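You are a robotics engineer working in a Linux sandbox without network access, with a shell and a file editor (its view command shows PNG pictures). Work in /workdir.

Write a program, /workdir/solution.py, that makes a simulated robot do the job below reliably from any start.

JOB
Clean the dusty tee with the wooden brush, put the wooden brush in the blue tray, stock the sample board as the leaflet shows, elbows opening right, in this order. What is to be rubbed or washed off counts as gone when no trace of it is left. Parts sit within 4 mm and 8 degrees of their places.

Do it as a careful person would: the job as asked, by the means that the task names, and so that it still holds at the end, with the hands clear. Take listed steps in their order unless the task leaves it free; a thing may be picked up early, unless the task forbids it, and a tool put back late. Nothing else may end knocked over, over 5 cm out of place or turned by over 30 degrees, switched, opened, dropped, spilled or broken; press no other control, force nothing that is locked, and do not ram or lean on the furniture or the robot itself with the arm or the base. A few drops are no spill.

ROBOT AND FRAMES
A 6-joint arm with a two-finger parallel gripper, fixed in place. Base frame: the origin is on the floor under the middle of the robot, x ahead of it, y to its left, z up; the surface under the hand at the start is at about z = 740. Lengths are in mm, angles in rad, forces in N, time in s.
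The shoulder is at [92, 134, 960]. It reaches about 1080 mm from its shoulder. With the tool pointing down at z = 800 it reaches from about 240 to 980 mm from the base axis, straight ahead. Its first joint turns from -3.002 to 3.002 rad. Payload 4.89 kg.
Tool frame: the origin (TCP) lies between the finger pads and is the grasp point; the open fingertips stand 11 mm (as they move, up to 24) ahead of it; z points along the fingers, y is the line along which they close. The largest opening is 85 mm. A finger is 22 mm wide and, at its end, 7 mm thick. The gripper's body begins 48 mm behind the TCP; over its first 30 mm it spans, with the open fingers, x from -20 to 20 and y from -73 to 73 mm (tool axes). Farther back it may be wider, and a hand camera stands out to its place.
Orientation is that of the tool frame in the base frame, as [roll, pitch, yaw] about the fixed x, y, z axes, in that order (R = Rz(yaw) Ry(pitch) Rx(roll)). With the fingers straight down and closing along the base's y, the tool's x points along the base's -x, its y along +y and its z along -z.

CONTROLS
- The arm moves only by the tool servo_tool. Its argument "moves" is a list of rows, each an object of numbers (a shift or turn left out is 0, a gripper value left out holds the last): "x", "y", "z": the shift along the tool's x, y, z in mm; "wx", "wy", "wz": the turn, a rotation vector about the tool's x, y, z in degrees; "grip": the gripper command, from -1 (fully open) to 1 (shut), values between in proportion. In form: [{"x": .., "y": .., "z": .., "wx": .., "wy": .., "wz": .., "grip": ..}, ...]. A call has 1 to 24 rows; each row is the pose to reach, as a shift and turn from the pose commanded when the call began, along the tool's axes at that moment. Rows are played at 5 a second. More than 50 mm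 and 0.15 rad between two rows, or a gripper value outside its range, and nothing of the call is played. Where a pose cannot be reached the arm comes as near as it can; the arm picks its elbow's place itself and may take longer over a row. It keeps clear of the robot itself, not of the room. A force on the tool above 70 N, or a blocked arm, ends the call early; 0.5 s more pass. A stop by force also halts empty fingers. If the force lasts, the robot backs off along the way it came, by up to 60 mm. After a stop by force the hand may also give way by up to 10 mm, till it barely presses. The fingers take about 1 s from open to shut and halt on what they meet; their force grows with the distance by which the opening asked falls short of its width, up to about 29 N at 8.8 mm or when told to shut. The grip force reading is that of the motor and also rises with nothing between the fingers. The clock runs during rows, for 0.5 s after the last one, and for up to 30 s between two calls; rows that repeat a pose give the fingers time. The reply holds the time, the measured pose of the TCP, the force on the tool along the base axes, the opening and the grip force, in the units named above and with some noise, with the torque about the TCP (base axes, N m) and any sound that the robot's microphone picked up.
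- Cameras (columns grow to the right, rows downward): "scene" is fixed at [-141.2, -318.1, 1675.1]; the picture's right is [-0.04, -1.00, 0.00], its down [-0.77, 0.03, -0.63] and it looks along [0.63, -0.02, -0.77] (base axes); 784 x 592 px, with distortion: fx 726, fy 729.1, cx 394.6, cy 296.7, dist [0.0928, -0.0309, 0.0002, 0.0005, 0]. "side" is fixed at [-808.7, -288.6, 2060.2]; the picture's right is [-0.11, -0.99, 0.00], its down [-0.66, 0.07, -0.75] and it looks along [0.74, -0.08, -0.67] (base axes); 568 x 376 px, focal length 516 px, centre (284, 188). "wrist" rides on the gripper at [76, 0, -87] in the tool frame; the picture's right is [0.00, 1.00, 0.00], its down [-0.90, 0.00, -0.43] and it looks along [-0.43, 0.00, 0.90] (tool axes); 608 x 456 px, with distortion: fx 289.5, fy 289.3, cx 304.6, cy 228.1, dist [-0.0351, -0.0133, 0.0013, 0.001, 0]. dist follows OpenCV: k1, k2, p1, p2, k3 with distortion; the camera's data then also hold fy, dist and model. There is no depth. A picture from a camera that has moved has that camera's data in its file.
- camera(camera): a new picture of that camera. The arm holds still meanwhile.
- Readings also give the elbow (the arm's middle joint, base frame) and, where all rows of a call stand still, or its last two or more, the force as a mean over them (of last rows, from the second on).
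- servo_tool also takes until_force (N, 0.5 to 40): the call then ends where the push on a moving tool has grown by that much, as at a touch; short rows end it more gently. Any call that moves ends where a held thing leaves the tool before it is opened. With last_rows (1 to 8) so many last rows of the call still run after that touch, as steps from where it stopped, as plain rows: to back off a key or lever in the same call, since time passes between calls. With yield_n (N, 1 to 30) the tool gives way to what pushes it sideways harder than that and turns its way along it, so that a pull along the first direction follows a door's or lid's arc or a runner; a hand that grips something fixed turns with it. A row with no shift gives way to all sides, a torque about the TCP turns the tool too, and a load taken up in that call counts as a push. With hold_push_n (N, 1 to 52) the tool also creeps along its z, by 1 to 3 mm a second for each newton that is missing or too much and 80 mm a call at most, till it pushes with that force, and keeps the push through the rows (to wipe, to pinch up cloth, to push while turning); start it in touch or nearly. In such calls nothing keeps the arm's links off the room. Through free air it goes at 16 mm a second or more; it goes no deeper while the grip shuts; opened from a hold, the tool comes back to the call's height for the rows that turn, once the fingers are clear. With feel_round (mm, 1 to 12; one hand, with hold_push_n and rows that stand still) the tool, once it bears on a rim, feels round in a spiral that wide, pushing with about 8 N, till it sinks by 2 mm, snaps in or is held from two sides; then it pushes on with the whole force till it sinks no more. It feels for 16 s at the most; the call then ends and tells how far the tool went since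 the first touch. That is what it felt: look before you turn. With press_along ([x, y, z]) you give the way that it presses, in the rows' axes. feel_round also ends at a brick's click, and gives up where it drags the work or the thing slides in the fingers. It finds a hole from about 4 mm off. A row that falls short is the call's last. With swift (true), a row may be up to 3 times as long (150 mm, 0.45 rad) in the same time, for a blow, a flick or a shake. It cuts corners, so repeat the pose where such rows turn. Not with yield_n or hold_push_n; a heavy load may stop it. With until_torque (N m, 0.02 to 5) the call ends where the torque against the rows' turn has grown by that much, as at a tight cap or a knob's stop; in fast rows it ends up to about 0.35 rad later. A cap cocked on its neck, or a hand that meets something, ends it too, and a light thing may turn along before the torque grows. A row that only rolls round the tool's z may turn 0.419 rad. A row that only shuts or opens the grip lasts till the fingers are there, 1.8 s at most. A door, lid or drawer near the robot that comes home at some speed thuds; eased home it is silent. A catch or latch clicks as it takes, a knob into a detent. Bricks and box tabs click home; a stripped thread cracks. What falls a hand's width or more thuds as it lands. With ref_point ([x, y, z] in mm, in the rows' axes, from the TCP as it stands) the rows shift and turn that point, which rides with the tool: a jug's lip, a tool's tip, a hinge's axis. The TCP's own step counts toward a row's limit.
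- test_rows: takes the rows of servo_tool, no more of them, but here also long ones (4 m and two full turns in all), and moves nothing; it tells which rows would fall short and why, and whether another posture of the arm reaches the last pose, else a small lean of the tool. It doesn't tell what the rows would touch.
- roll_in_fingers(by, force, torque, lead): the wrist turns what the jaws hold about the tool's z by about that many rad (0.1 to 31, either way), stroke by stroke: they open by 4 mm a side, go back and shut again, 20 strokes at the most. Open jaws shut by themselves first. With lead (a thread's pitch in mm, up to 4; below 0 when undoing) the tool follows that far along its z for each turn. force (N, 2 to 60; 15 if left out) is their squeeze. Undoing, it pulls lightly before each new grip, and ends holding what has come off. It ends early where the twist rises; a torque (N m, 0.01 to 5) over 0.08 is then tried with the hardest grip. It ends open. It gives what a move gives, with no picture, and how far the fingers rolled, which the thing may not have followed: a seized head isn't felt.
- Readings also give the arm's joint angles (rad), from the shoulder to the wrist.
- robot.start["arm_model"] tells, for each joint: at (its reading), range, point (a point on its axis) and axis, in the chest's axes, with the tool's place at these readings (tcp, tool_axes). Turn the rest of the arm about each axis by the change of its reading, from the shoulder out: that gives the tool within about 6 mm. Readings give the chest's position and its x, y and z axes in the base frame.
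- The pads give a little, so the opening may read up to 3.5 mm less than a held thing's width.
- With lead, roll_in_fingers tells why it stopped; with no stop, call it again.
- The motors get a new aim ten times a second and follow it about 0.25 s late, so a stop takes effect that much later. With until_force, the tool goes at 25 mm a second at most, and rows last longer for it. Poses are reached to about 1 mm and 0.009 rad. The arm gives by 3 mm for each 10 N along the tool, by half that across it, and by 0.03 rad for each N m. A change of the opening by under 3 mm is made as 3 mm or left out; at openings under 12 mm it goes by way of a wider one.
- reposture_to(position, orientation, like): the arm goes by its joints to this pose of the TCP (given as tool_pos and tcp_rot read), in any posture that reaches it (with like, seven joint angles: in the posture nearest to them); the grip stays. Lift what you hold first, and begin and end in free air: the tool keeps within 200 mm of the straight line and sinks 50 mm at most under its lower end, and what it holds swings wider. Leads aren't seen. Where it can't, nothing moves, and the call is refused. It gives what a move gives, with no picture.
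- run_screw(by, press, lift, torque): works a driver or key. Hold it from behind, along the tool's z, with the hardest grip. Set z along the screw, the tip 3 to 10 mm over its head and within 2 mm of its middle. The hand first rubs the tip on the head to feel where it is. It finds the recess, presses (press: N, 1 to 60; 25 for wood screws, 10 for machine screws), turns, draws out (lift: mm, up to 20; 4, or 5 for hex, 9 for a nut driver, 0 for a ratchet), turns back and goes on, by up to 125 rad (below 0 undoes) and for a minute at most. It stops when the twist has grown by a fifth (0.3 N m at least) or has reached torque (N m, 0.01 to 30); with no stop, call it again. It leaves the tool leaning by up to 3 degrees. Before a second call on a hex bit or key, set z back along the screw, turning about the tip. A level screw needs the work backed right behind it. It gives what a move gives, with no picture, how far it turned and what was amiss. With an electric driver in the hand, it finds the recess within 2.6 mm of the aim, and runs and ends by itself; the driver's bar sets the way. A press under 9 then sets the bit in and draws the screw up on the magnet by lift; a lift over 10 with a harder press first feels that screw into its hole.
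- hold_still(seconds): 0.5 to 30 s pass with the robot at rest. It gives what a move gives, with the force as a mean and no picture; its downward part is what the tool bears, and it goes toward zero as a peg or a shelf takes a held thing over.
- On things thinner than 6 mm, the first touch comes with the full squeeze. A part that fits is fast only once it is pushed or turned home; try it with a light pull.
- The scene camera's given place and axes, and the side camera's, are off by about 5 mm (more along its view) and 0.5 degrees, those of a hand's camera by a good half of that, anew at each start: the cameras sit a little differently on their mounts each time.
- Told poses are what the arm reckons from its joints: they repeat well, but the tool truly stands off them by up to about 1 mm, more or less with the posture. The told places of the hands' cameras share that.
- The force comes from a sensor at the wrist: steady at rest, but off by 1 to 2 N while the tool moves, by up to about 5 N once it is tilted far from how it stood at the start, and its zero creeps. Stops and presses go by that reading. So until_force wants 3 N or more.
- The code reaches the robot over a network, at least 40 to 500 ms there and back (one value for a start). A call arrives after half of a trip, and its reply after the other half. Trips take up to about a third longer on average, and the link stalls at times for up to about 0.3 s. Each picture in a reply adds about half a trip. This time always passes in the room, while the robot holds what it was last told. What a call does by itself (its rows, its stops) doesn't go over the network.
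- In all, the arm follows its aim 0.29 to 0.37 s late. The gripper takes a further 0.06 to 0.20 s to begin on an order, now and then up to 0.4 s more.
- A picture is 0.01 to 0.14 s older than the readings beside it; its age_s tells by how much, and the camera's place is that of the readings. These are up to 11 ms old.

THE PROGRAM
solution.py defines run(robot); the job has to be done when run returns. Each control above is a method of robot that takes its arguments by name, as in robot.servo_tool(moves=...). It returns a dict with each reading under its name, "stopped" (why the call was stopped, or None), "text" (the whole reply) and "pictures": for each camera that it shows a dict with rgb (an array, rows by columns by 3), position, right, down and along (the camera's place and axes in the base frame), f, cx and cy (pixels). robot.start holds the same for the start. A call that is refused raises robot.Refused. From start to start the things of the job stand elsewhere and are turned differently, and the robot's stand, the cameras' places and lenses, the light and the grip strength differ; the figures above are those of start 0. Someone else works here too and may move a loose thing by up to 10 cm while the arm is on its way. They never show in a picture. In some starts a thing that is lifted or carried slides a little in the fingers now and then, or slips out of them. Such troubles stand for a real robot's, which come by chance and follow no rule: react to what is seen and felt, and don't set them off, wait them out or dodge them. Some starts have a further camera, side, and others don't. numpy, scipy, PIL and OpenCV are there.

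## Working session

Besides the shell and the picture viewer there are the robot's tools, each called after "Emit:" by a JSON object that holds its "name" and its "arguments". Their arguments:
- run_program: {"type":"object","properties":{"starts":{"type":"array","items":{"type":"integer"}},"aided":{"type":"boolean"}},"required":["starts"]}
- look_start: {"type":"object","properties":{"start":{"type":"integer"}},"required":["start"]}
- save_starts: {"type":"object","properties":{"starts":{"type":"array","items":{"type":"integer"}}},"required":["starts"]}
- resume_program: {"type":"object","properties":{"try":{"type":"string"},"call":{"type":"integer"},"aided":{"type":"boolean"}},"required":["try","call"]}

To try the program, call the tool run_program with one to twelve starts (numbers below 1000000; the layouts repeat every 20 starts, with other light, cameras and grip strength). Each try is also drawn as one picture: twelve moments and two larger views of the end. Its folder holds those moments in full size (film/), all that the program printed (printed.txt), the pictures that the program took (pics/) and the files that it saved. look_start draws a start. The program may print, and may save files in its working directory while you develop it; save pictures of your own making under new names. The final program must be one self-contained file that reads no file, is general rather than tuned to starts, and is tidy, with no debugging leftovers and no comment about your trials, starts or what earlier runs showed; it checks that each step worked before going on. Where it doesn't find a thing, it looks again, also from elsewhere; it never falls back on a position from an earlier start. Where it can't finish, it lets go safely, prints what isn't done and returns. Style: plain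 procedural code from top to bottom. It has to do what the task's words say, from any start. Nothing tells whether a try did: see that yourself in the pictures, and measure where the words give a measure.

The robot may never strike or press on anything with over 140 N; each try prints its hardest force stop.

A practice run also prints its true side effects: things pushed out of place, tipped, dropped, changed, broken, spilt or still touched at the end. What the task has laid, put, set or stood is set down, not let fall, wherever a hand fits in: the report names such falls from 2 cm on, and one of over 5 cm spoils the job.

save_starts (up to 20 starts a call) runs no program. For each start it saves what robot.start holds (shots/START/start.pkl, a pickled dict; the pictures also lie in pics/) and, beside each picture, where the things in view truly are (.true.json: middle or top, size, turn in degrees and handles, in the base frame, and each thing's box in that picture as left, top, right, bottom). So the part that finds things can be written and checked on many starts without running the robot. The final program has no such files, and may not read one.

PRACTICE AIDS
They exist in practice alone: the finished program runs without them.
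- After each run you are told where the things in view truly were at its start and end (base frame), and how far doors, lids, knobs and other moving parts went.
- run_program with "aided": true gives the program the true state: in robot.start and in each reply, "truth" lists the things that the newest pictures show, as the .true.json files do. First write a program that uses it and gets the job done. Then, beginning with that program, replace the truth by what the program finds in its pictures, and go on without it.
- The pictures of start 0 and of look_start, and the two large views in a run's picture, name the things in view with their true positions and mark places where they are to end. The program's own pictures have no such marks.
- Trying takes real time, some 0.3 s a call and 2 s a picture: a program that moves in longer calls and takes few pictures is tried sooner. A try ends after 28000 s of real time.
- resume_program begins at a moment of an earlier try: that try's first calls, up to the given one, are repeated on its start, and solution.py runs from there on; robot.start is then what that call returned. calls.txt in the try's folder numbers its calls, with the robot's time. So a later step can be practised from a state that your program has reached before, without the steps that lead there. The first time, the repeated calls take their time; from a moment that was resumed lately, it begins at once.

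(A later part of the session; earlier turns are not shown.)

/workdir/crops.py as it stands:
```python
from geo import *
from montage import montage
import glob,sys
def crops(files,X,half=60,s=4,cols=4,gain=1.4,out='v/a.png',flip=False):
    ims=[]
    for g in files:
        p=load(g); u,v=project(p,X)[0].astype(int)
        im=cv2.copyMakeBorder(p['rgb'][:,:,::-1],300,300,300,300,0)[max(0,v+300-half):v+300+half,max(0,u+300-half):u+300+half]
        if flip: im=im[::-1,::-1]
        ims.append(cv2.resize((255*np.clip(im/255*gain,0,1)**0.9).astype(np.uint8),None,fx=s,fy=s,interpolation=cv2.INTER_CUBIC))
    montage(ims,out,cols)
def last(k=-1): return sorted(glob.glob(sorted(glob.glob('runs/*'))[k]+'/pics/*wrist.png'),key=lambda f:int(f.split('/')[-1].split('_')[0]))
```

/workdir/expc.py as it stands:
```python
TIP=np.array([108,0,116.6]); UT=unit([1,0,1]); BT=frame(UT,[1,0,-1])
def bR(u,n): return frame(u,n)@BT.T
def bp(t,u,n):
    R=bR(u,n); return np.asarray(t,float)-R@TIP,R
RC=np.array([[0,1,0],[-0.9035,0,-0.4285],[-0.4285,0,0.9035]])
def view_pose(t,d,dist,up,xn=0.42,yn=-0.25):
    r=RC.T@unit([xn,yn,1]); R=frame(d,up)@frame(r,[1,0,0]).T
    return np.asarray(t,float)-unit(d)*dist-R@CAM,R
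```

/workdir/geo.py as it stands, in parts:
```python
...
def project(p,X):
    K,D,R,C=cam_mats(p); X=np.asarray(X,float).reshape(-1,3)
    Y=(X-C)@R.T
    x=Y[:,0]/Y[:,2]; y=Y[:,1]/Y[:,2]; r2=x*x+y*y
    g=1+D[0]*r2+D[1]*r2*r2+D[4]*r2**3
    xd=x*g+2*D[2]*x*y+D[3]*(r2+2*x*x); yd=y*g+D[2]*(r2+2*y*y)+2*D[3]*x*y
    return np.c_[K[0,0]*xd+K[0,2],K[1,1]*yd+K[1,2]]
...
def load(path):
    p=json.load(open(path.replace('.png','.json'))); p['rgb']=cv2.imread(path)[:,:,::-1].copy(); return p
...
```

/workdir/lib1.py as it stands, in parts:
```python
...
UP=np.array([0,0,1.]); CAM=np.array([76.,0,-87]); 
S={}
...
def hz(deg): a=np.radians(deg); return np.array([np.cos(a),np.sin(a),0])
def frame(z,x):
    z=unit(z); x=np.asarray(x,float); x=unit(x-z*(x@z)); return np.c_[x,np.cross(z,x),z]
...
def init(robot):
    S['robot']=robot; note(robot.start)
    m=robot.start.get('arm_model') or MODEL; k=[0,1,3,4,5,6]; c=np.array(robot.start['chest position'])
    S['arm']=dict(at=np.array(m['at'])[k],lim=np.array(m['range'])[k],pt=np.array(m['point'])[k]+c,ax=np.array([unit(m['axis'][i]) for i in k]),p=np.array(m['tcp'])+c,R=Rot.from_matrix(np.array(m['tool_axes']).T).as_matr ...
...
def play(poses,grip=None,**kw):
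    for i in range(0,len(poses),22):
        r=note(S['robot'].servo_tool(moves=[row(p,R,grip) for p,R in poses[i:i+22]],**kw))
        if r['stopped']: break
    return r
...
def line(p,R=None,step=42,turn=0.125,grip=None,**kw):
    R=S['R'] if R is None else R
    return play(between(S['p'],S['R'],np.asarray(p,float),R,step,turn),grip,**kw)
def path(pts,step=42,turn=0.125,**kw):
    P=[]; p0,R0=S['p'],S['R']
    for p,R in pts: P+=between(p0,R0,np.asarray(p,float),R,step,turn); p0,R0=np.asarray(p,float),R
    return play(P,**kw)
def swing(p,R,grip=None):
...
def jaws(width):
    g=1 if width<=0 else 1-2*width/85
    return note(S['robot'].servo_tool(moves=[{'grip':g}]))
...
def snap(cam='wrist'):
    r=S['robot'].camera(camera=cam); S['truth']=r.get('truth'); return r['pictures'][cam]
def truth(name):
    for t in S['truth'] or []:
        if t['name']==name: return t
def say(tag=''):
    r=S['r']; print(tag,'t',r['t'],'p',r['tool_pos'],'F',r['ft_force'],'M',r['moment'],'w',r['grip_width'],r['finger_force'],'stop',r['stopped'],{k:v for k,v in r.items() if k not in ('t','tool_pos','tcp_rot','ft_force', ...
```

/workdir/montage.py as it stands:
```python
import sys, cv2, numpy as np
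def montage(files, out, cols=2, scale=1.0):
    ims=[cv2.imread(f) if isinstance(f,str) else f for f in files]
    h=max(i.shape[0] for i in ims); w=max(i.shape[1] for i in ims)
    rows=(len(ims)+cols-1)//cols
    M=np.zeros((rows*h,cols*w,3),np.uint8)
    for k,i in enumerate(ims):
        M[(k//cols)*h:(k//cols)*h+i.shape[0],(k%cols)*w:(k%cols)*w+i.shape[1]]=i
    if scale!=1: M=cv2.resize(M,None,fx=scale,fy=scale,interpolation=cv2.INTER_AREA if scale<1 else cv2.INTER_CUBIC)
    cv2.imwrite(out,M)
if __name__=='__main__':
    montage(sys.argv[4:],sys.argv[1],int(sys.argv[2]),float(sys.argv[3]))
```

View /workdir/v/b.png

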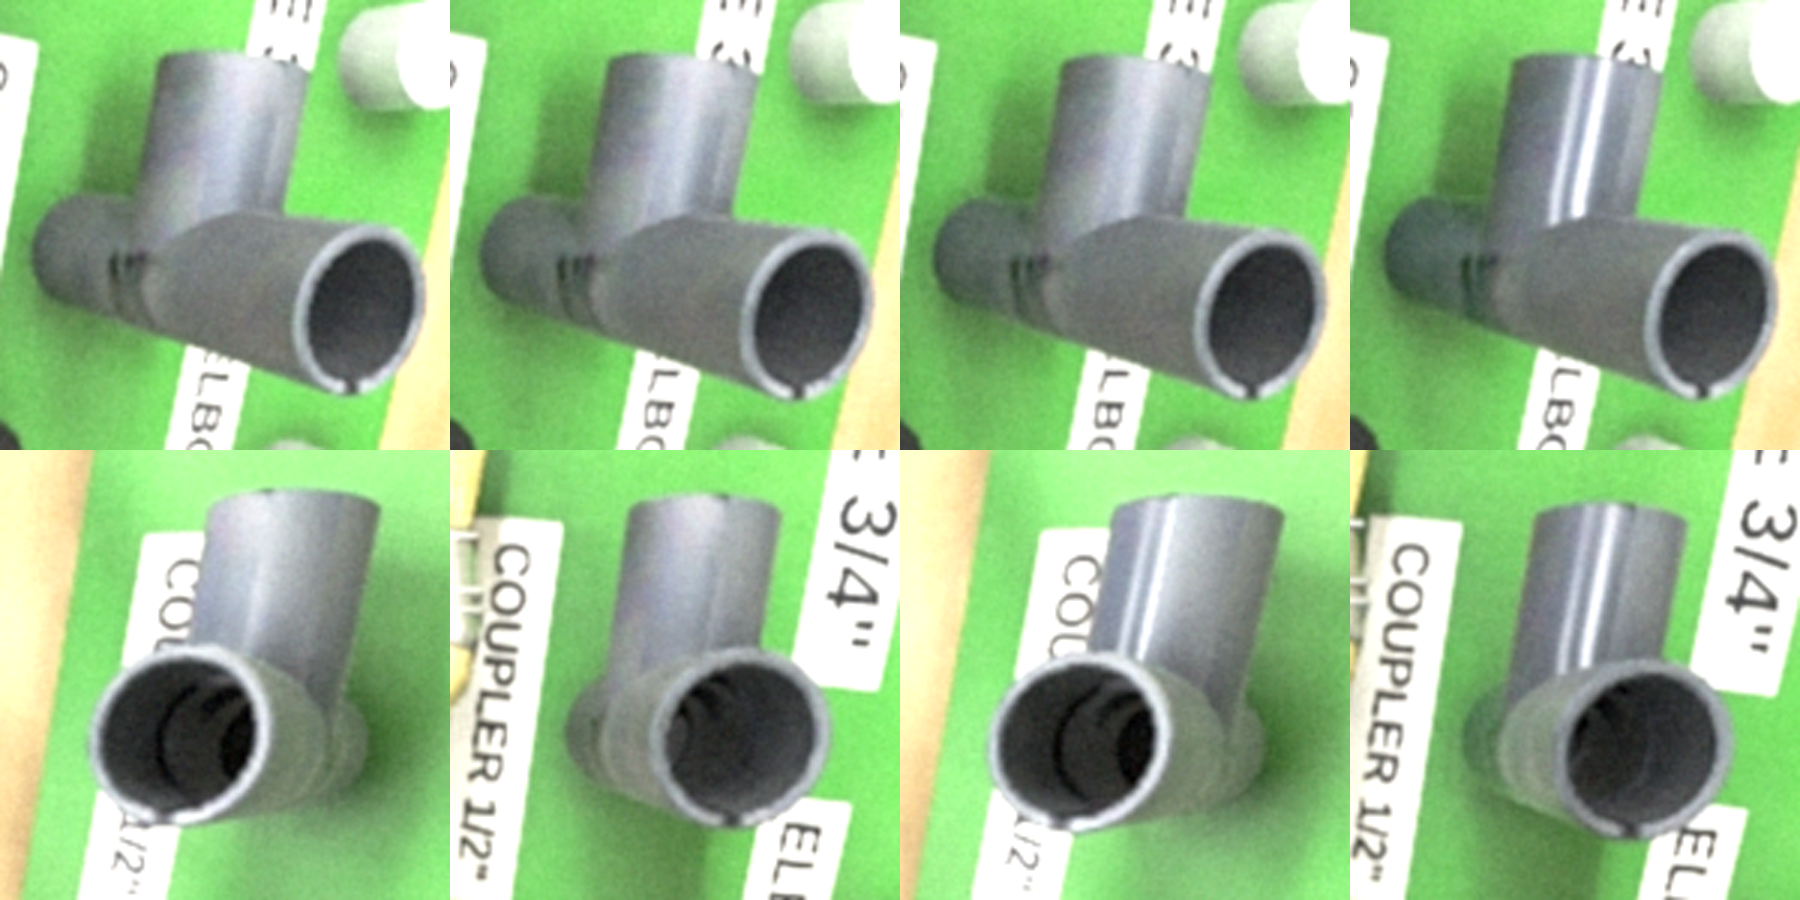

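```bash
cd /workdir; cat > exp1.py <<'E'
def run(robot):
    init(robot)
    a=hz(-44); b=hz(46); top=np.array([608.7,-394.5,830])
    def insp():
        p,R=view_pose(top,-UP-0.3*b,135,-a,xn=-0.45)
        path([(S['p']+UP*50,S['R']),(p+UP*70,R),(p,R)]); snap(); print(truth('dusty tee')['yaw'])
        path([(p+UP*70,R),bp(top+UP*40,-UP,-a)])
    insp()
    for n in (5,5,10,10):
        path([bp(top+UP*3,-UP,-a)])
        path([bp(top-UP*20,-UP,-a)],step=6); say()
        P=[]
        for i in range(n):
            o=6*hz(i*72)
            P+=[bp(top-UP*6+o,-UP,-a)]*2+[bp(top-UP*26+o,-UP,-a)]*2
        play(P); say()
        path([bp(top+UP*10,-UP,-a)],step=12)
        insp()
E
cat lib1.py expc.py exp1.py > solution.py
```

```text
(no output)
```

Emit:
{"name": "resume_program", "arguments": {"try": "009_start0", "call": 31, "aided": true}}

```text
start 0: the program ran to its end; ended at 123 s after 33 calls; force stops 0; side effects: sample brush is still touched; picture: runs/014_start0/film.png
truly, at the start (base frame, mm): wooden brush middle [316.0, -511.0, 763.0], turned 75.0 degrees; dusty tee middle [406.0, -375.0, 753.0], turned -44.0 degrees; sample tray top [320.0, -615.0, 744.0], turned -135.0 degrees; large sample tee middle [742.0, -177.0, 756.0], turned 33.0 degrees; large sample elbow middle [506.0, -296.0, 756.0], turned -30.0 degrees; small sample coupler middle [558.0, -220.0, 753.0], turned -12.0 degrees; small sample elbow middle [648.0, -142.0, 753.0], turned -45.0 degrees
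truly, at the end (base frame, mm): wooden brush middle [617.0, -402.0, 987.0], turned -39.0 degrees; dusty tee middle [618.0, -388.0, 791.0], turned 39.0 degrees; sample tray top [320.0, -615.0, 744.0], turned -135.0 degrees; large sample tee middle [742.0, -177.0, 756.0], turned 33.0 degrees; large sample elbow middle [506.0, -296.0, 756.0], turned -30.0 degrees; small sample coupler middle [558.0, -220.0, 753.0], turned -12.0 degrees; small sample elbow middle [648.0, -142.0, 753.0], turned -45.0 degrees; brush rest middle [395.0, -525.0, 750.0], turned -35.0 degrees; sample board leaflet middle [896.0, -541.0, 873.0], turned -136.0 degrees
23.0
 t 53.6 p [604.3, -390.4, 970.3] F [2.0, -1.5, 1.7] M [0.01, 0.02, -0.03] w 18.4 29.1 stop None {"joints allow a turn about the tool's z of": [2.967, -2.967]}
 t 58.5 p [606.4, -396.2, 961.9] F [1.9, -0.8, -1.4] M [0.06, 0.1, -0.06] w 18.4 28.8 stop None {"joints allow a turn about the tool's z of": [2.967, -2.967]}
49.0
 t 69.2 p [604.1, -390.0, 968.8] F [1.5, 0.0, -1.0] M [0.02, 0.09, -0.1] w 18.4 28.9 stop None {"joints allow a turn about the tool's z of": [2.967, -2.967]}
 t 74.0 p [606.3, -395.9, 962.7] F [1.0, -0.8, -1.0] M [0.1, 0.05, -0.01] w 18.4 29.2 stop None {"joints allow a turn about the tool's z of": [2.967, -2.967]}
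43.0
 t 85.1 p [604.2, -390.4, 969.1] F [1.6, -1.1, -1.2] M [0.08, 0.08, -0.04] w 9.7 28.8 stop None {"joints allow a turn about the tool's z of": [2.967, -2.967]}
 t 94.7 p [606.7, -396.0, 962.3] F [1.2, -0.9, -1.0] M [0.09, 0.06, -0.01] w 9.7 28.6 stop None {"joints allow a turn about the tool's z of": [2.967, -2.967]}
49.0
 t 105.4 p [604.4, -390.9, 970.1] F [0.9, -0.5, 1.8] M [0.04, 0.12, -0.06] w 9.7 28.8 stop None {"joints allow a turn about the tool's z of": [2.967, -2.967]}
 t 115.1 p [606.3, -396.3, 962.9] F [1.4, -0.8, -0.8] M [0.09, 0.09, -0.04] w 9.7 28.3 stop None {"joints allow a turn about the tool's z of": [2.967, -2.967]}
39.0
```

```bash
cd /workdir; python3 -c "
from crops import *
f=last(); crops(f,[614,-389,822],half=60,s=3,cols=5,out='v/b.png')"
```

```text
(no output)
```

View /workdir/v/b.png

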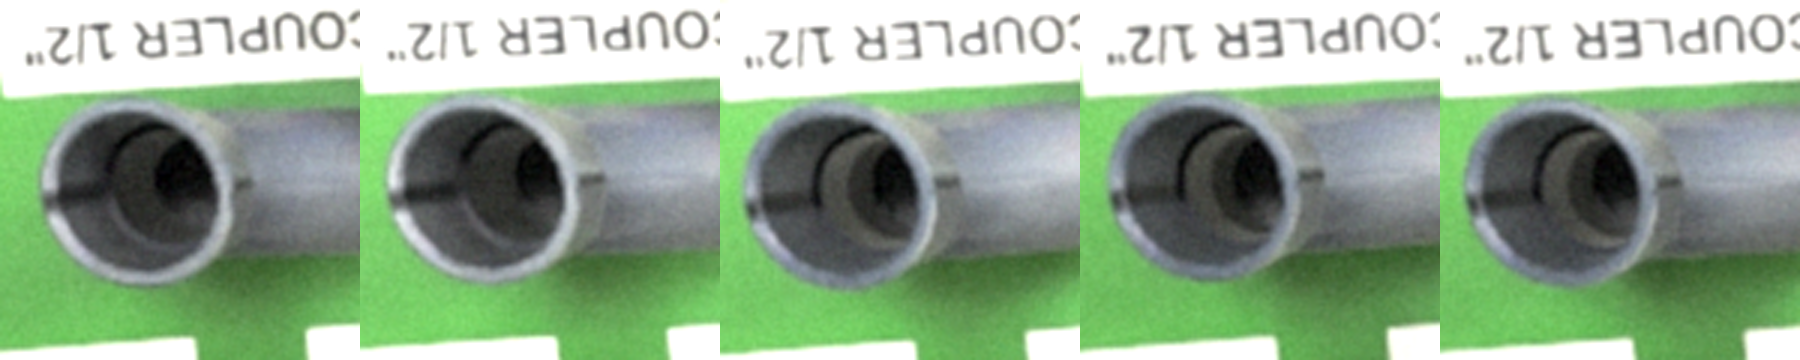

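```bash
cd /workdir; python3 -c "
from crops import *
f=last(); montage(f[1:4],'v/a.png',3)"
```

```text
(no output)
```

View /workdir/v/a.png

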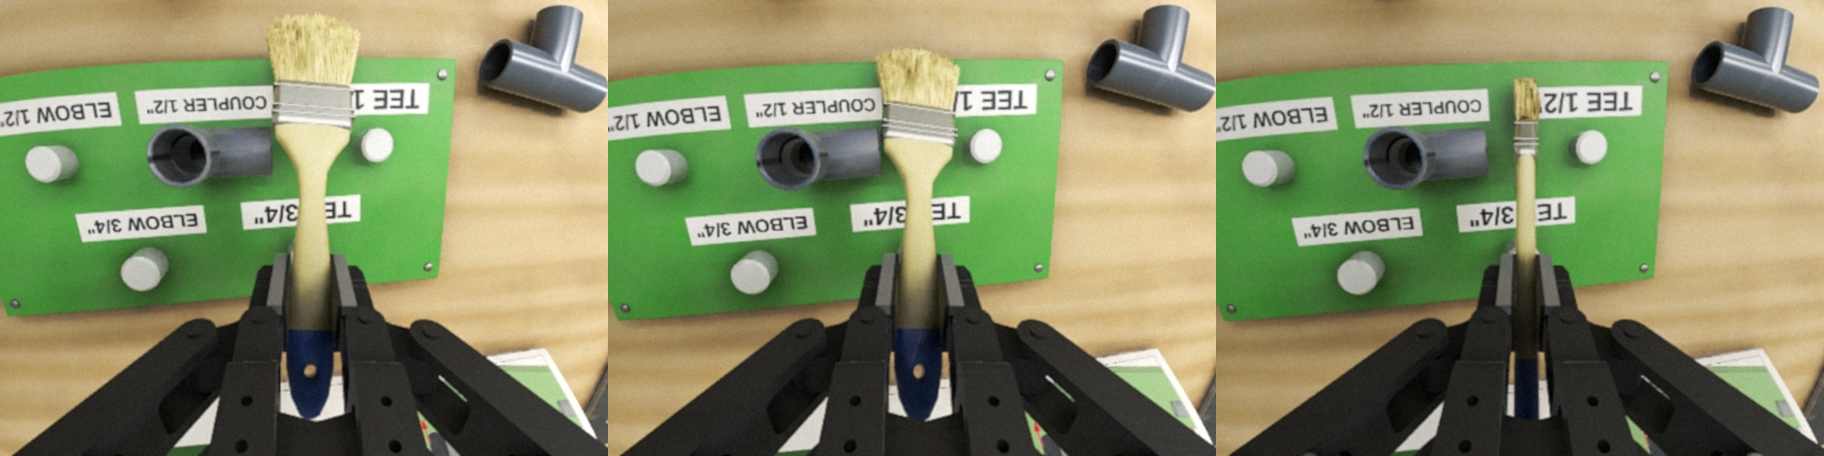

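```bash
cd /workdir
cat > exp1.py <<'E'
def run(robot):
    init(robot)
    a=hz(-44); b=hz(46); top=np.array([608.7,-394.5,830]); h=b
    def insp():
        p,R=view_pose(top-UP*10,-UP-0.45*b,140,b,xn=-0.45)
        path([(S['p']+UP*50,S['R']),(p+UP*70,R),(p,R)]); snap(); print(truth('dusty tee')['yaw'])
        path([(p+UP*70,R),bp(top+UP*40,-UP,h)])
    swing(*bp(top+UP*60,-UP,h))
    insp()
    for n in (4,4,4,4,4,8,8):
        path([bp(top+UP*3,-UP,h)])
        play([bp(top-UP*d+b*s,-UP,h) for d,s in ((0,3),(2,-3),(4,3),(6,-3),(8,3),(10,-3),(12,0))]); say()
        P=[]
        for i in range(n):
            o=4*hz(i*90+1)
            P+=[bp(top-UP*4+o,-UP,h)]*2+[bp(top-UP*16+o,-UP,h)]*2
        play(P); say()
        path([bp(top+UP*10,-UP,h)],step=12)
        insp()
E
sed -i "s/def say(tag=''):/def say(tag=''):\n    r=S['r']; print(tag,'t',r['t'],'p',r['tool_pos'],'F',r['ft_force'],'w',r['grip_width'],(r['stopped'] or '')[:70])\ndef say2(tag=''):/" lib1.py
cat lib1.py expc.py exp1.py > solution.py
```

```text
(no output)
```

Emit:
{"name": "resume_program", "arguments": {"try": "009_start0", "call": 31, "aided": true}}

```text
start 0: the program ran to its end; ended at 164 s after 55 calls; force stops 0; side effects: sample brush is still touched; picture: runs/015_start0/film.png
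truly, at the start (base frame, mm): wooden brush middle [316.0, -511.0, 763.0], turned 75.0 degrees; dusty tee middle [406.0, -375.0, 753.0], turned -44.0 degrees; sample tray top [320.0, -615.0, 744.0], turned -135.0 degrees; large sample tee middle [742.0, -177.0, 756.0], turned 33.0 degrees; large sample elbow middle [506.0, -296.0, 756.0], turned -30.0 degrees; small sample coupler middle [558.0, -220.0, 753.0], turned -12.0 degrees; small sample elbow middle [648.0, -142.0, 753.0], turned -45.0 degrees
truly, at the end (base frame, mm): wooden brush middle [613.0, -391.0, 979.0], turned 45.0 degrees; dusty tee middle [618.0, -388.0, 791.0], turned 45.0 degrees; sample tray top [320.0, -615.0, 744.0], turned -135.0 degrees; large sample tee middle [742.0, -177.0, 756.0], turned 33.0 degrees; large sample elbow middle [506.0, -296.0, 756.0], turned -30.0 degrees; small sample coupler middle [558.0, -220.0, 753.0], turned -12.0 degrees; small sample elbow middle [648.0, -142.0, 753.0], turned -45.0 degrees; sample board leaflet middle [896.0, -541.0, 873.0], turned -136.0 degrees; brush rest middle [395.0, -525.0, 750.0], turned -35.0 degrees
46.0
 t 58.0 p [613.3, -391.0, 975.7] F [-0.5, -2.5, 3.1] w 18.8 
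 t 62.0 p [612.6, -394.0, 973.2] F [-0.4, -1.7, 3.2] w 18.8 
45.0
 t 72.4 p [612.7, -389.2, 981.3] F [-1.4, 0.5, 12.4] w 18.8 
 t 76.4 p [613.2, -395.1, 968.5] F [-0.4, -1.6, 3.6] w 9.7 
44.0
 t 87.0 p [613.2, -390.2, 976.8] F [-0.3, -2.3, 3.8] w 9.7 
 t 91.1 p [612.5, -394.2, 972.7] F [-0.2, -1.4, 3.2] w 9.7 
44.0
 t 101.3 p [613.2, -390.2, 977.0] F [-0.9, -2.3, 4.7] w 9.7 
 t 105.4 p [612.5, -394.2, 972.0] F [-0.5, -1.5, 3.9] w 9.7 
44.0
 t 116.1 p [613.5, -390.3, 976.7] F [-1.1, -2.0, 4.8] w 9.7 
 t 120.1 p [612.3, -393.8, 972.2] F [-0.1, -1.8, 2.9] w 9.7 
44.0
 t 130.5 p [613.1, -390.4, 976.9] F [-0.9, -1.9, 6.0] w 9.7 
 t 138.5 p [613.2, -394.2, 972.6] F [-0.5, -1.8, 3.3] w 9.7 
45.0
 t 148.9 p [613.0, -389.9, 977.0] F [-0.8, -1.9, 5.1] w 9.7 
 t 157.0 p [612.7, -393.6, 972.8] F [-0.3, -1.6, 3.5] w 9.7 
45.0
```

```bash
cd /workdir; python3 -c "
from crops import *
f=last(); crops(f,[614,-389,812],half=65,s=3,cols=4,out='v/b.png')"
```

```text
(no output)
```

View /workdir/v/b.png

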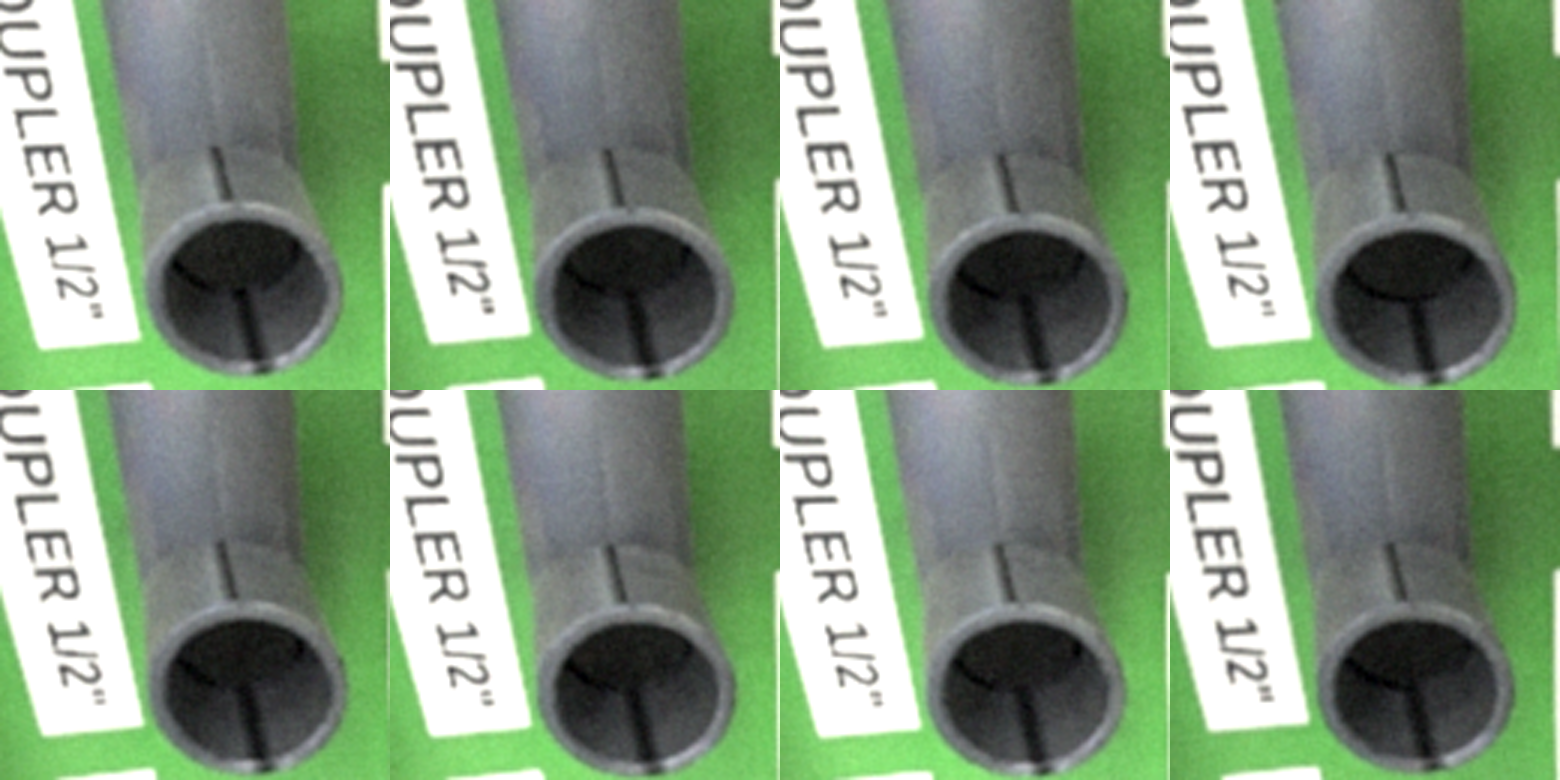

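```bash
cd /workdir
cat > exp1.py <<'E'
def run(robot):
    init(robot)
    a=hz(-44); b=hz(46); top=np.array([608.7,-394.5,830]); h=-a
    def insp():
        p,R=view_pose(top,-UP-0.3*b,135,-a,xn=-0.45)
        path([(S['p']+UP*50,S['R']),(p+UP*70,R),(p,R)]); snap(); print(truth('dusty tee')['yaw'])
        path([(p+UP*70,R),bp(top+UP*40+h*45,-UP,h)])
    insp()
    for n in (1,2,2,3,4,4):
        path([bp(top-UP*9+h*45,-UP,h)])
        path([bp(top-UP*9-h*50,-UP,h),bp(top-UP*9+h*50,-UP,h)]*n,step=20); say()
        insp()
    path([bp(top-UP*9+h*45,-UP,h)])
    for s in (0,-20,-30,-10,0):
        path([bp(top-UP*9+h*s,-UP,h)],step=10); say(); snap()
E
cat lib1.py expc.py exp1.py > solution.py
```

```text
(no output)
```

Emit:
{"name": "resume_program", "arguments": {"try": "009_start0", "call": 31, "aided": true}}

```text
start 0: the program ran to its end; ended at 146 s after 47 calls; force stops 0; side effects: sample brush is still touched; picture: runs/016_start0/film.png
truly, at the start (base frame, mm): wooden brush middle [316.0, -511.0, 763.0], turned 75.0 degrees; dusty tee middle [406.0, -375.0, 753.0], turned -44.0 degrees; sample tray top [320.0, -615.0, 744.0], turned -135.0 degrees; large sample tee middle [742.0, -177.0, 756.0], turned 33.0 degrees; large sample elbow middle [506.0, -296.0, 756.0], turned -30.0 degrees; small sample coupler middle [558.0, -220.0, 753.0], turned -12.0 degrees; small sample elbow middle [648.0, -142.0, 753.0], turned -45.0 degrees
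truly, at the end (base frame, mm): wooden brush middle [598.0, -386.0, 922.0], turned 144.0 degrees; dusty tee middle [618.0, -387.0, 791.0], turned 47.0 degrees; sample tray top [320.0, -615.0, 744.0], turned -135.0 degrees; large sample tee middle [742.0, -177.0, 756.0], turned 33.0 degrees; large sample elbow middle [506.0, -296.0, 756.0], turned -30.0 degrees; small sample coupler middle [558.0, -220.0, 753.0], turned -12.0 degrees; small sample elbow middle [648.0, -142.0, 753.0], turned -45.0 degrees; brush rest middle [395.0, -525.0, 750.0], turned -35.0 degrees; sample board leaflet middle [896.0, -541.0, 873.0], turned -136.0 degrees; blue tray middle [320.0, -615.0, 750.0], turned -135.0 degrees
23.0
 t 55.2 p [568.5, -355.5, 980.6] F [1.6, -1.2, -1.4] w 18.8 
34.0
 t 67.7 p [568.5, -356.1, 980.1] F [1.7, -1.0, -1.3] w 18.8 
39.0
 t 80.1 p [567.4, -356.0, 980.5] F [1.5, -1.1, -1.9] w 18.8 
63.0
 t 95.4 p [568.4, -356.5, 980.9] F [1.9, -1.0, -1.1] w 18.8 
39.0
 t 112.7 p [567.9, -355.7, 979.9] F [1.6, -1.4, -1.0] w 18.8 
40.0
 t 130.0 p [568.5, -356.1, 980.4] F [1.4, -1.0, -1.0] w 18.8 
68.0
 t 139.6 p [605.4, -391.2, 979.3] F [1.0, -0.2, -1.5] w 18.8 
 t 141.1 p [618.1, -403.7, 979.7] F [0.7, -0.4, -1.2] w 18.8 
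 t 142.7 p [625.4, -411.3, 980.4] F [1.0, -0.5, -0.8] w 18.8 
 t 144.3 p [612.2, -397.9, 979.8] F [1.6, -0.9, -1.1] w 18.8 
 t 146.0 p [604.6, -389.8, 979.9] F [1.1, -1.4, -1.0] w 18.8
```

```bash
cd /workdir; python3 -c "
from crops import *
f=last(); crops(f,[611,-392,826],half=50,s=3,cols=6,out='v/b.png')"
```

```text
(no output)
```

View /workdir/v/b.png

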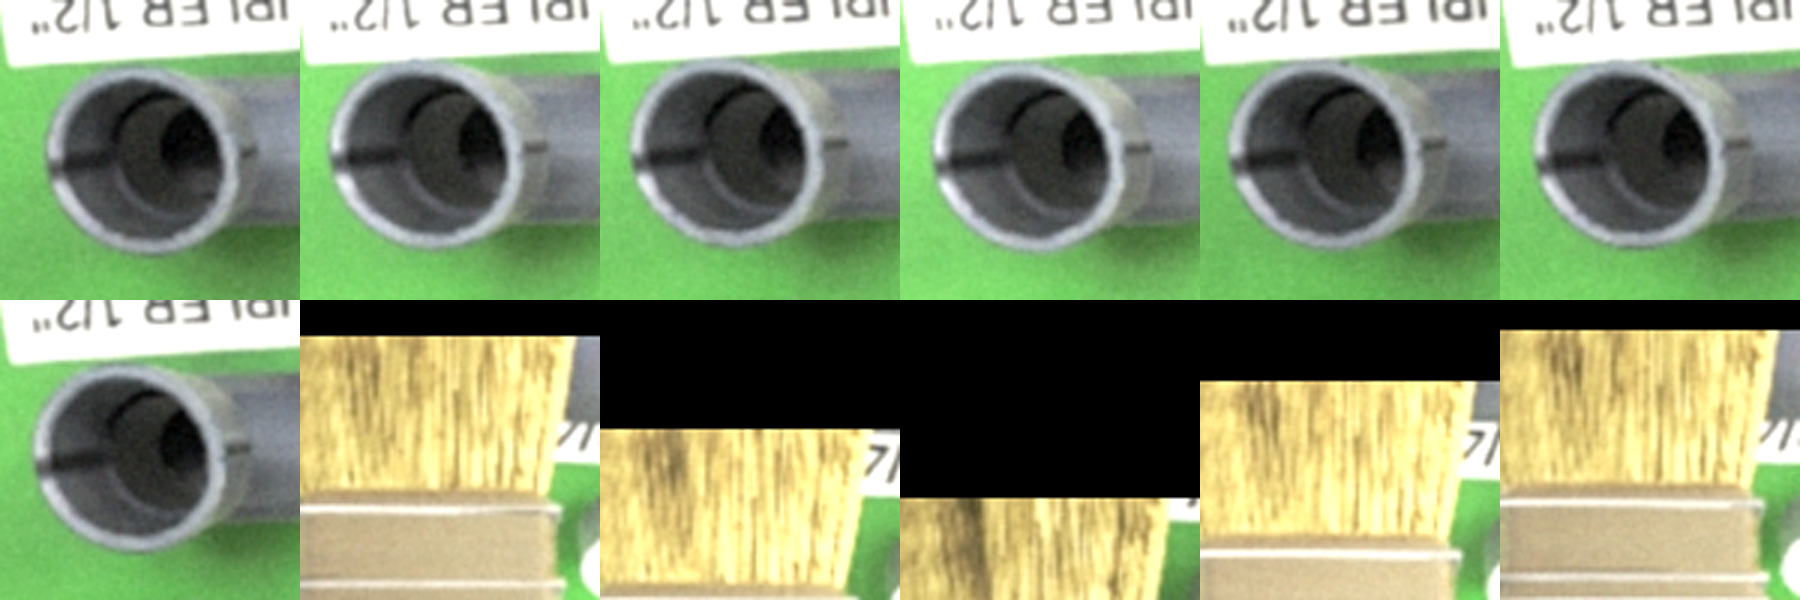

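```bash
cd /workdir
cat > exp1.py <<'E'
def run(robot):
    init(robot)
    u=hz(145); c=np.array([395,-525,765.5])
    p,R=bp(c+u*99,u,UP)
    swing(p+UP*150,R); line(p+UP*20,R); snap(); line(p+UP*1,R,step=8); say(); jaws(35); line(p-R[:,2]*60,R); snap(); print(truth('wooden brush'))
    t=truth('wooden brush'); c=np.array(t['centre']); c[2]=765.5; u=hz(t['yaw'])
    R=bR(u,UP); g=c+u*24+UP*8
    line(g-R[:,2]*60,R,grip=-0.3); snap(); line(g,R,step=15); say(); snap(); jaws(0); say(); snap(); print(truth('wooden brush'))
    line(g+UP*150,R); swing([600,-400,950],frame(-UP,hz(136))); snap(); print(truth('wooden brush'),S['p'])
E
cat lib1.py expc.py exp1.py > solution.py
```

```text
(no output)
```

Emit:
{"name": "resume_program", "arguments": {"try": "009_start0", "call": 31, "aided": true}}

```text
start 0: the program ran to its end; ended at 66 s after 16 calls; force stops 0; side effects: sample brush is still touched; picture: runs/017_start0/film.png
truly, at the start (base frame, mm): wooden brush middle [316.0, -511.0, 763.0], turned 75.0 degrees; dusty tee middle [406.0, -375.0, 753.0], turned -44.0 degrees; sample tray top [320.0, -615.0, 744.0], turned -135.0 degrees; large sample tee middle [742.0, -177.0, 756.0], turned 33.0 degrees; large sample elbow middle [506.0, -296.0, 756.0], turned -30.0 degrees; small sample coupler middle [558.0, -220.0, 753.0], turned -12.0 degrees; small sample elbow middle [648.0, -142.0, 753.0], turned -45.0 degrees
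truly, at the end (base frame, mm): wooden brush middle [618.0, -416.0, 960.0], turned 136.0 degrees; dusty tee middle [618.0, -386.0, 791.0], turned 46.0 degrees; sample tray top [320.0, -615.0, 744.0], turned -135.0 degrees; large sample tee middle [742.0, -177.0, 756.0], turned 33.0 degrees; large sample elbow middle [506.0, -296.0, 756.0], turned -30.0 degrees; small sample coupler middle [558.0, -220.0, 753.0], turned -12.0 degrees; small sample elbow middle [648.0, -142.0, 753.0], turned -45.0 degrees; brush rest middle [395.0, -525.0, 750.0], turned -35.0 degrees; sample board leaflet middle [896.0, -541.0, 873.0], turned -136.0 degrees; blue tray middle [320.0, -615.0, 750.0], turned -135.0 degrees
 t 50.9 p [444.0, -559.9, 782.2] F [-4.8, 0.9, 30.1] w 18.4 
{'name': 'wooden brush', 'centre': [395.0, -526.0, 764.0], 'size': [198.0, 52.0, 13.0], 'yaw': 145.0, 'tilt': 1, 'foot_top_z': [756.0, 773.0]}
 t 58.3 p [375.9, -512.5, 773.5] F [-2.7, -0.3, 3.7] w 55.7 
 t 60.9 p [376.2, -512.4, 773.7] F [-2.6, 0.0, 3.8] w 40.1 
{'name': 'wooden brush', 'centre': [396.0, -526.0, 764.0], 'size': [198.0, 52.0, 13.0], 'yaw': 145.0, 'tilt': 1, 'foot_top_z': [756.0, 773.0]}
{'name': 'wooden brush', 'centre': [618.0, -416.0, 960.0], 'size': [198.0, 52.0, 13.0], 'yaw': 136.0, 'tilt': 44, 'foot_top_z': [887.0, 1033.0]} [ 600.3 -399.4  949.7]
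```

```bash
cd /workdir; tail -2 runs/017*/calls.txt; python3 -c "
from crops import *
f=last(); montage(f[1:],'v/b.png',3,0.9)"
```

```text
46 65.4 s servo_tool
47 65.7 s camera
```

View /workdir/v/b.png

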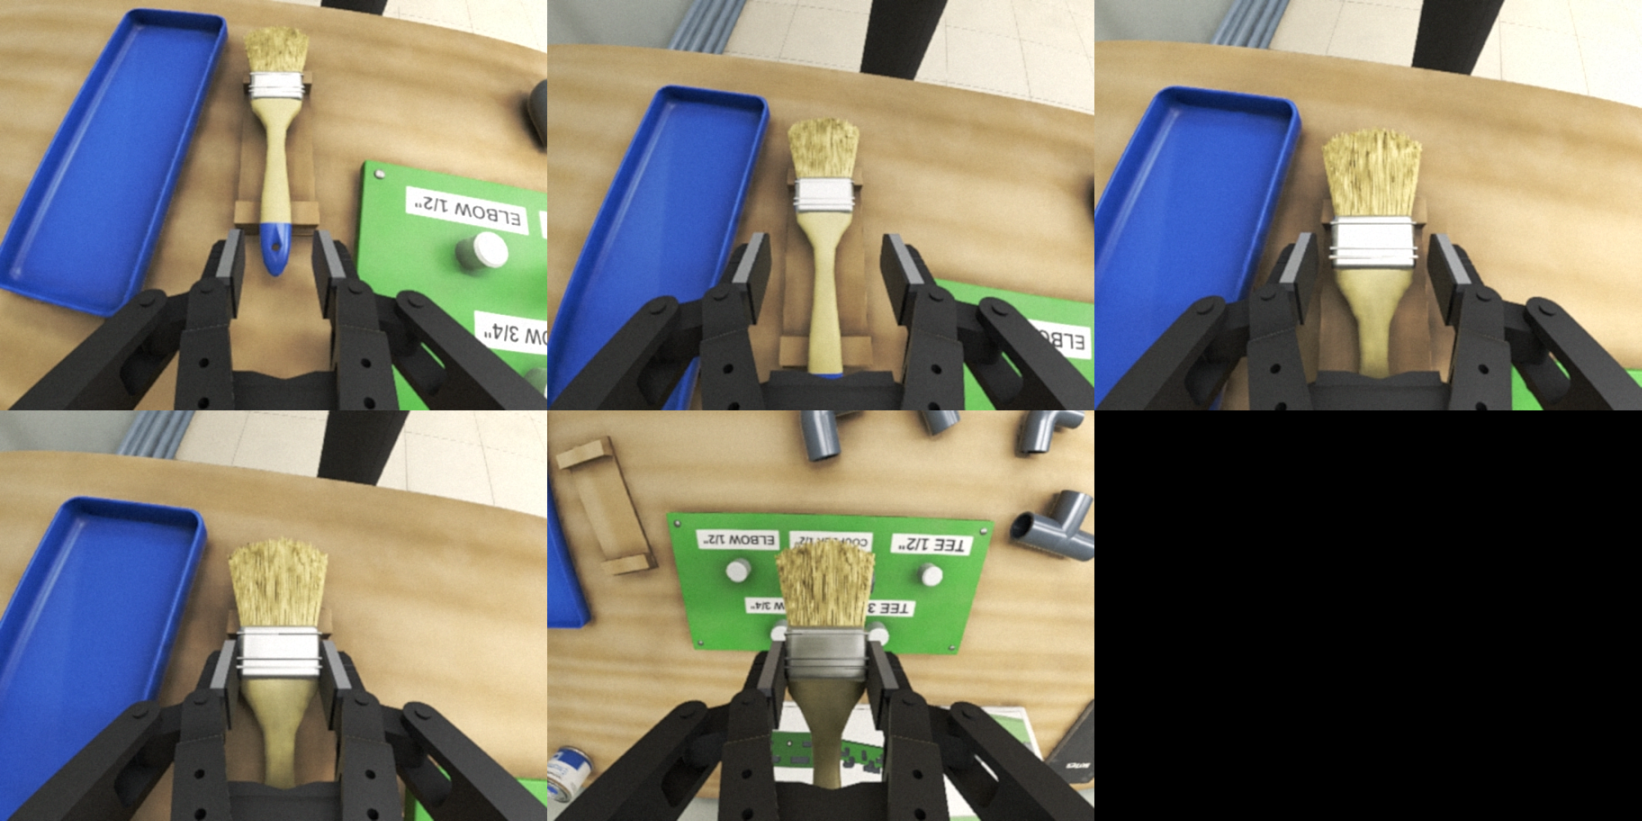

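```bash
cd /workdir
sed -i 's/TIP=np.array(\[108,0,116.6\])/TIP=np.array([46.7,0,58.5])/' expc.py
cat > exp1.py <<'E'
def run(robot):
    init(robot)
    a=hz(-44); b=hz(46); top=np.array([608.7,-394.5,830]); h=-a
    def insp():
        p,R=view_pose(top,-UP-0.3*b,135,-a,xn=-0.45)
        path([(S['p']+UP*50,S['R']),(p+UP*40,R),(p,R)]); snap(); t=truth('wooden brush'); print(truth('dusty tee')['yaw'],np.round(S['R'].T@(t['centre']-S['p'])),t['tilt'])
        path([(p+UP*40,R),bp(top+UP*30,-UP,h)])
    insp()
    for n in (4,4,4,4,4,8):
        path([bp(top+UP*3,-UP,h)])
        play([bp(top-UP*d+b*s,-UP,h) for d,s in ((0,3),(2,-3),(4,3),(6,-3),(8,3),(10,-3),(12,0))]); say()
        snap()
        P=[]
        for i in range(n):
            o=5*hz(i*90+1)
            P+=[bp(top-UP*4+o,-UP,h)]*2+[bp(top-UP*17+o,-UP,h)]*2
        play(P); say()
        path([bp(top+UP*10,-UP,h)],step=12)
        insp()
E
cat lib1.py expc.py exp1.py > solution.py
```

```text
(no output)
```

Emit:
{"name": "resume_program", "arguments": {"try": "017_start0", "call": 46, "aided": true}}

```text
start 0: the program ran to its end; ended at 165 s after 52 calls; force stops 0; side effects: sample brush is still touched; picture: runs/018_start0/film.png
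truly, at the start (base frame, mm): wooden brush middle [316.0, -511.0, 763.0], turned 75.0 degrees; dusty tee middle [406.0, -375.0, 753.0], turned -44.0 degrees; sample tray top [320.0, -615.0, 744.0], turned -135.0 degrees; large sample tee middle [742.0, -177.0, 756.0], turned 33.0 degrees; large sample elbow middle [506.0, -296.0, 756.0], turned -30.0 degrees; small sample coupler middle [558.0, -220.0, 753.0], turned -12.0 degrees; small sample elbow middle [648.0, -142.0, 753.0], turned -45.0 degrees
truly, at the end (base frame, mm): wooden brush middle [614.0, -400.0, 967.0], turned 133.0 degrees; dusty tee middle [618.0, -388.0, 791.0], turned 45.0 degrees; sample tray top [320.0, -615.0, 744.0], turned -135.0 degrees; large sample tee middle [742.0, -177.0, 756.0], turned 33.0 degrees; large sample elbow middle [506.0, -296.0, 756.0], turned -30.0 degrees; small sample coupler middle [558.0, -220.0, 753.0], turned -12.0 degrees; small sample elbow middle [648.0, -142.0, 753.0], turned -45.0 degrees; brush rest middle [395.0, -525.0, 750.0], turned -35.0 degrees; sample board leaflet middle [896.0, -541.0, 873.0], turned -136.0 degrees; blue tray middle [320.0, -615.0, 750.0], turned -135.0 degrees
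46.0 [-23.   0. -10.] 34
 t 74.0 p [601.9, -389.1, 901.4] F [-0.2, -2.7, 17.6] w 40.1 
 t 78.3 p [603.6, -393.1, 878.6] F [1.4, -0.7, -1.4] w 40.1 
47.0 [-24.  -1. -10.] 35
 t 89.3 p [601.0, -389.9, 899.7] F [-1.5, -3.4, 13.6] w 40.1 
 t 93.7 p [604.3, -392.2, 879.9] F [1.2, -0.9, -1.5] w 40.1 
51.0 [-28.  -1. -11.] 33
 t 104.4 p [602.8, -388.7, 891.7] F [1.9, -0.5, -2.1] w 40.1 
 t 108.8 p [604.0, -392.4, 895.5] F [4.5, 1.5, 14.0] w 40.1 
42.0 [-29.  -0. -12.] 32
 t 119.5 p [603.1, -388.4, 898.1] F [1.4, -0.8, 11.7] w 40.1 
 t 124.0 p [602.4, -393.9, 882.1] F [1.8, -0.7, -0.6] w 40.1 
49.0 [-32.   0. -13.] 31
 t 134.7 p [602.5, -389.0, 894.1] F [1.1, -1.4, 4.3] w 40.1 
 t 139.1 p [603.6, -393.6, 894.3] F [1.7, -1.1, 15.9] w 40.1 
50.0 [-34.  -0. -13.] 30
 t 149.6 p [603.5, -389.7, 893.6] F [1.2, -1.0, 2.6] w 40.1 
 t 158.0 p [603.1, -393.6, 894.3] F [1.4, -1.2, 10.4] w 40.1 
45.0 [-33.   0. -12.] 30
```

```bash
cd /workdir; python3 -c "
from crops import *
f=last(); crops(f[0::2]+f[1::2],[611,-392,826],half=62,s=2,cols=7,out='v/b.png')"
```

```text
(no output)
```

View /workdir/v/b.png

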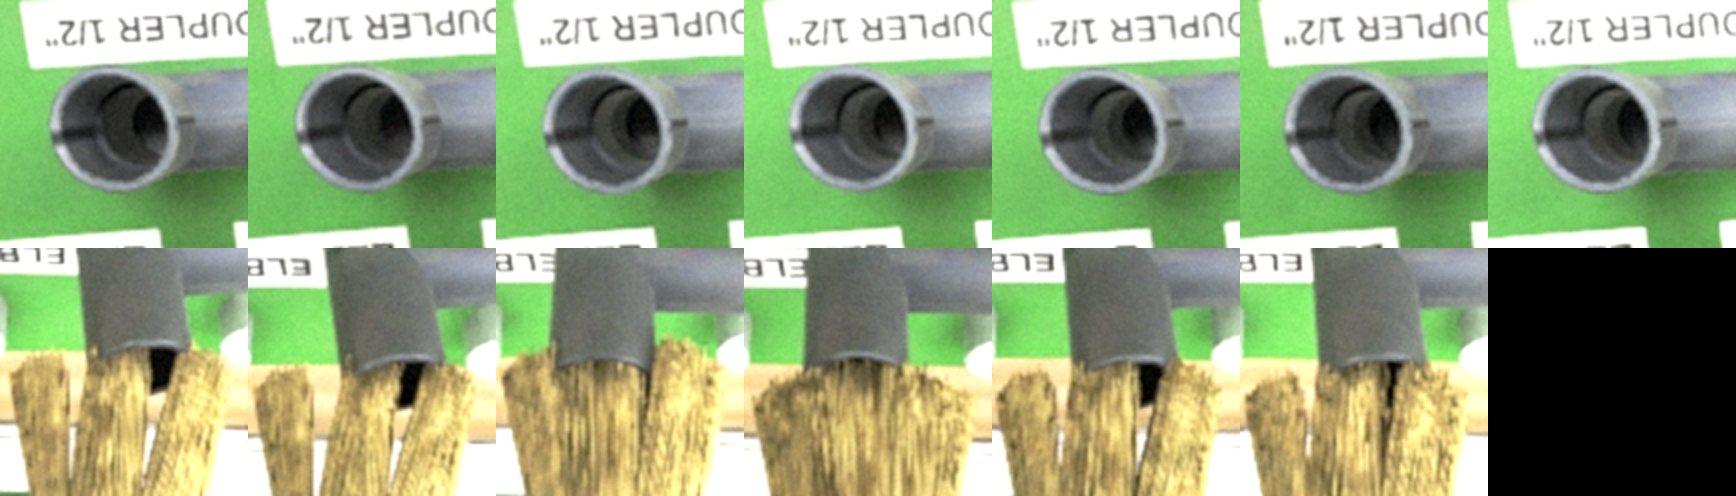

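```bash
cd /workdir
cat > rim.py <<'E'
from crops import *
from scipy.ndimage import map_coordinates, gaussian_filter
def rimval(f,c0=(608.7,-394.5,830)):
    p=load(f); g=p['rgb'].astype(float); gs=gaussian_filter(g[...,2],0.6)
    t=np.linspace(0,2*np.pi,90,endpoint=False); ring=np.c_[np.cos(t),np.sin(t),0*t]
    def samp(im,c,r):
        uv=project(p,c+ring*r); return map_coordinates(im,[uv[:,1],uv[:,0]],order=1)
    best=max(((samp(gs,np.array(c0)+[dx,dy,0],12).mean()-samp(gs,np.array(c0)+[dx,dy,0],9.3).mean(),dx,dy) for dx in np.arange(-5,5.1,.33) for dy in np.arange(-5,5.1,.33)))
    c=np.array(c0)+[best[1],best[2],0]
    rim=[np.median(samp(g[...,k],c,12)) for k in range(3)]
    uv=project(p,c)[0].astype(int); w=g[max(0,uv[1]-60):uv[1]+60,uv[0]-60:uv[0]+60].reshape(-1,3)
    white=np.percentile(w[:,2],97)
    return np.round(np.array(rim)/white*100,1),np.round(c[:2],1)
if __name__=='__main__':
  for run,sl in ((10,slice(0,None,2)),(11,slice(0,None,2)),(14,slice(None)),(16,slice(0,7)),(18,slice(0,None,2))):
    f=sorted(glob.glob(f'runs/{run:03d}*/pics/*wrist.png'))[sl]
    print(run,[list(map(float,rimval(g)[0])) for g in f])
E
python3 rim.py
```

```text
10 [[58.1, 62.0, 62.6], [58.4, 61.7, 62.9], [58.3, 61.5, 62.8], [57.7, 60.8, 62.3]]
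11 [[52.8, 57.3, 58.2], [52.9, 55.5, 57.9], [51.5, 54.3, 56.6], [51.7, 54.6, 56.4]]
14 [[52.8, 57.3, 58.2], [57.3, 60.5, 61.9], [45.6, 49.3, 52.0], [44.2, 48.4, 51.7], [43.3, 47.3, 50.9]]
16 [[53.4, 57.3, 58.3], [58.5, 61.2, 63.1], [57.0, 60.4, 61.4], [57.6, 60.8, 62.8], [58.2, 60.8, 63.2], [57.8, 60.4, 61.8], [57.8, 60.9, 62.8]]
18 [[53.2, 56.0, 57.8], [56.8, 59.3, 61.0], [55.0, 58.7, 60.4], [55.9, 59.5, 61.3], [56.0, 59.3, 61.2], [56.1, 59.3, 61.3], [56.4, 59.6, 61.6]]
```

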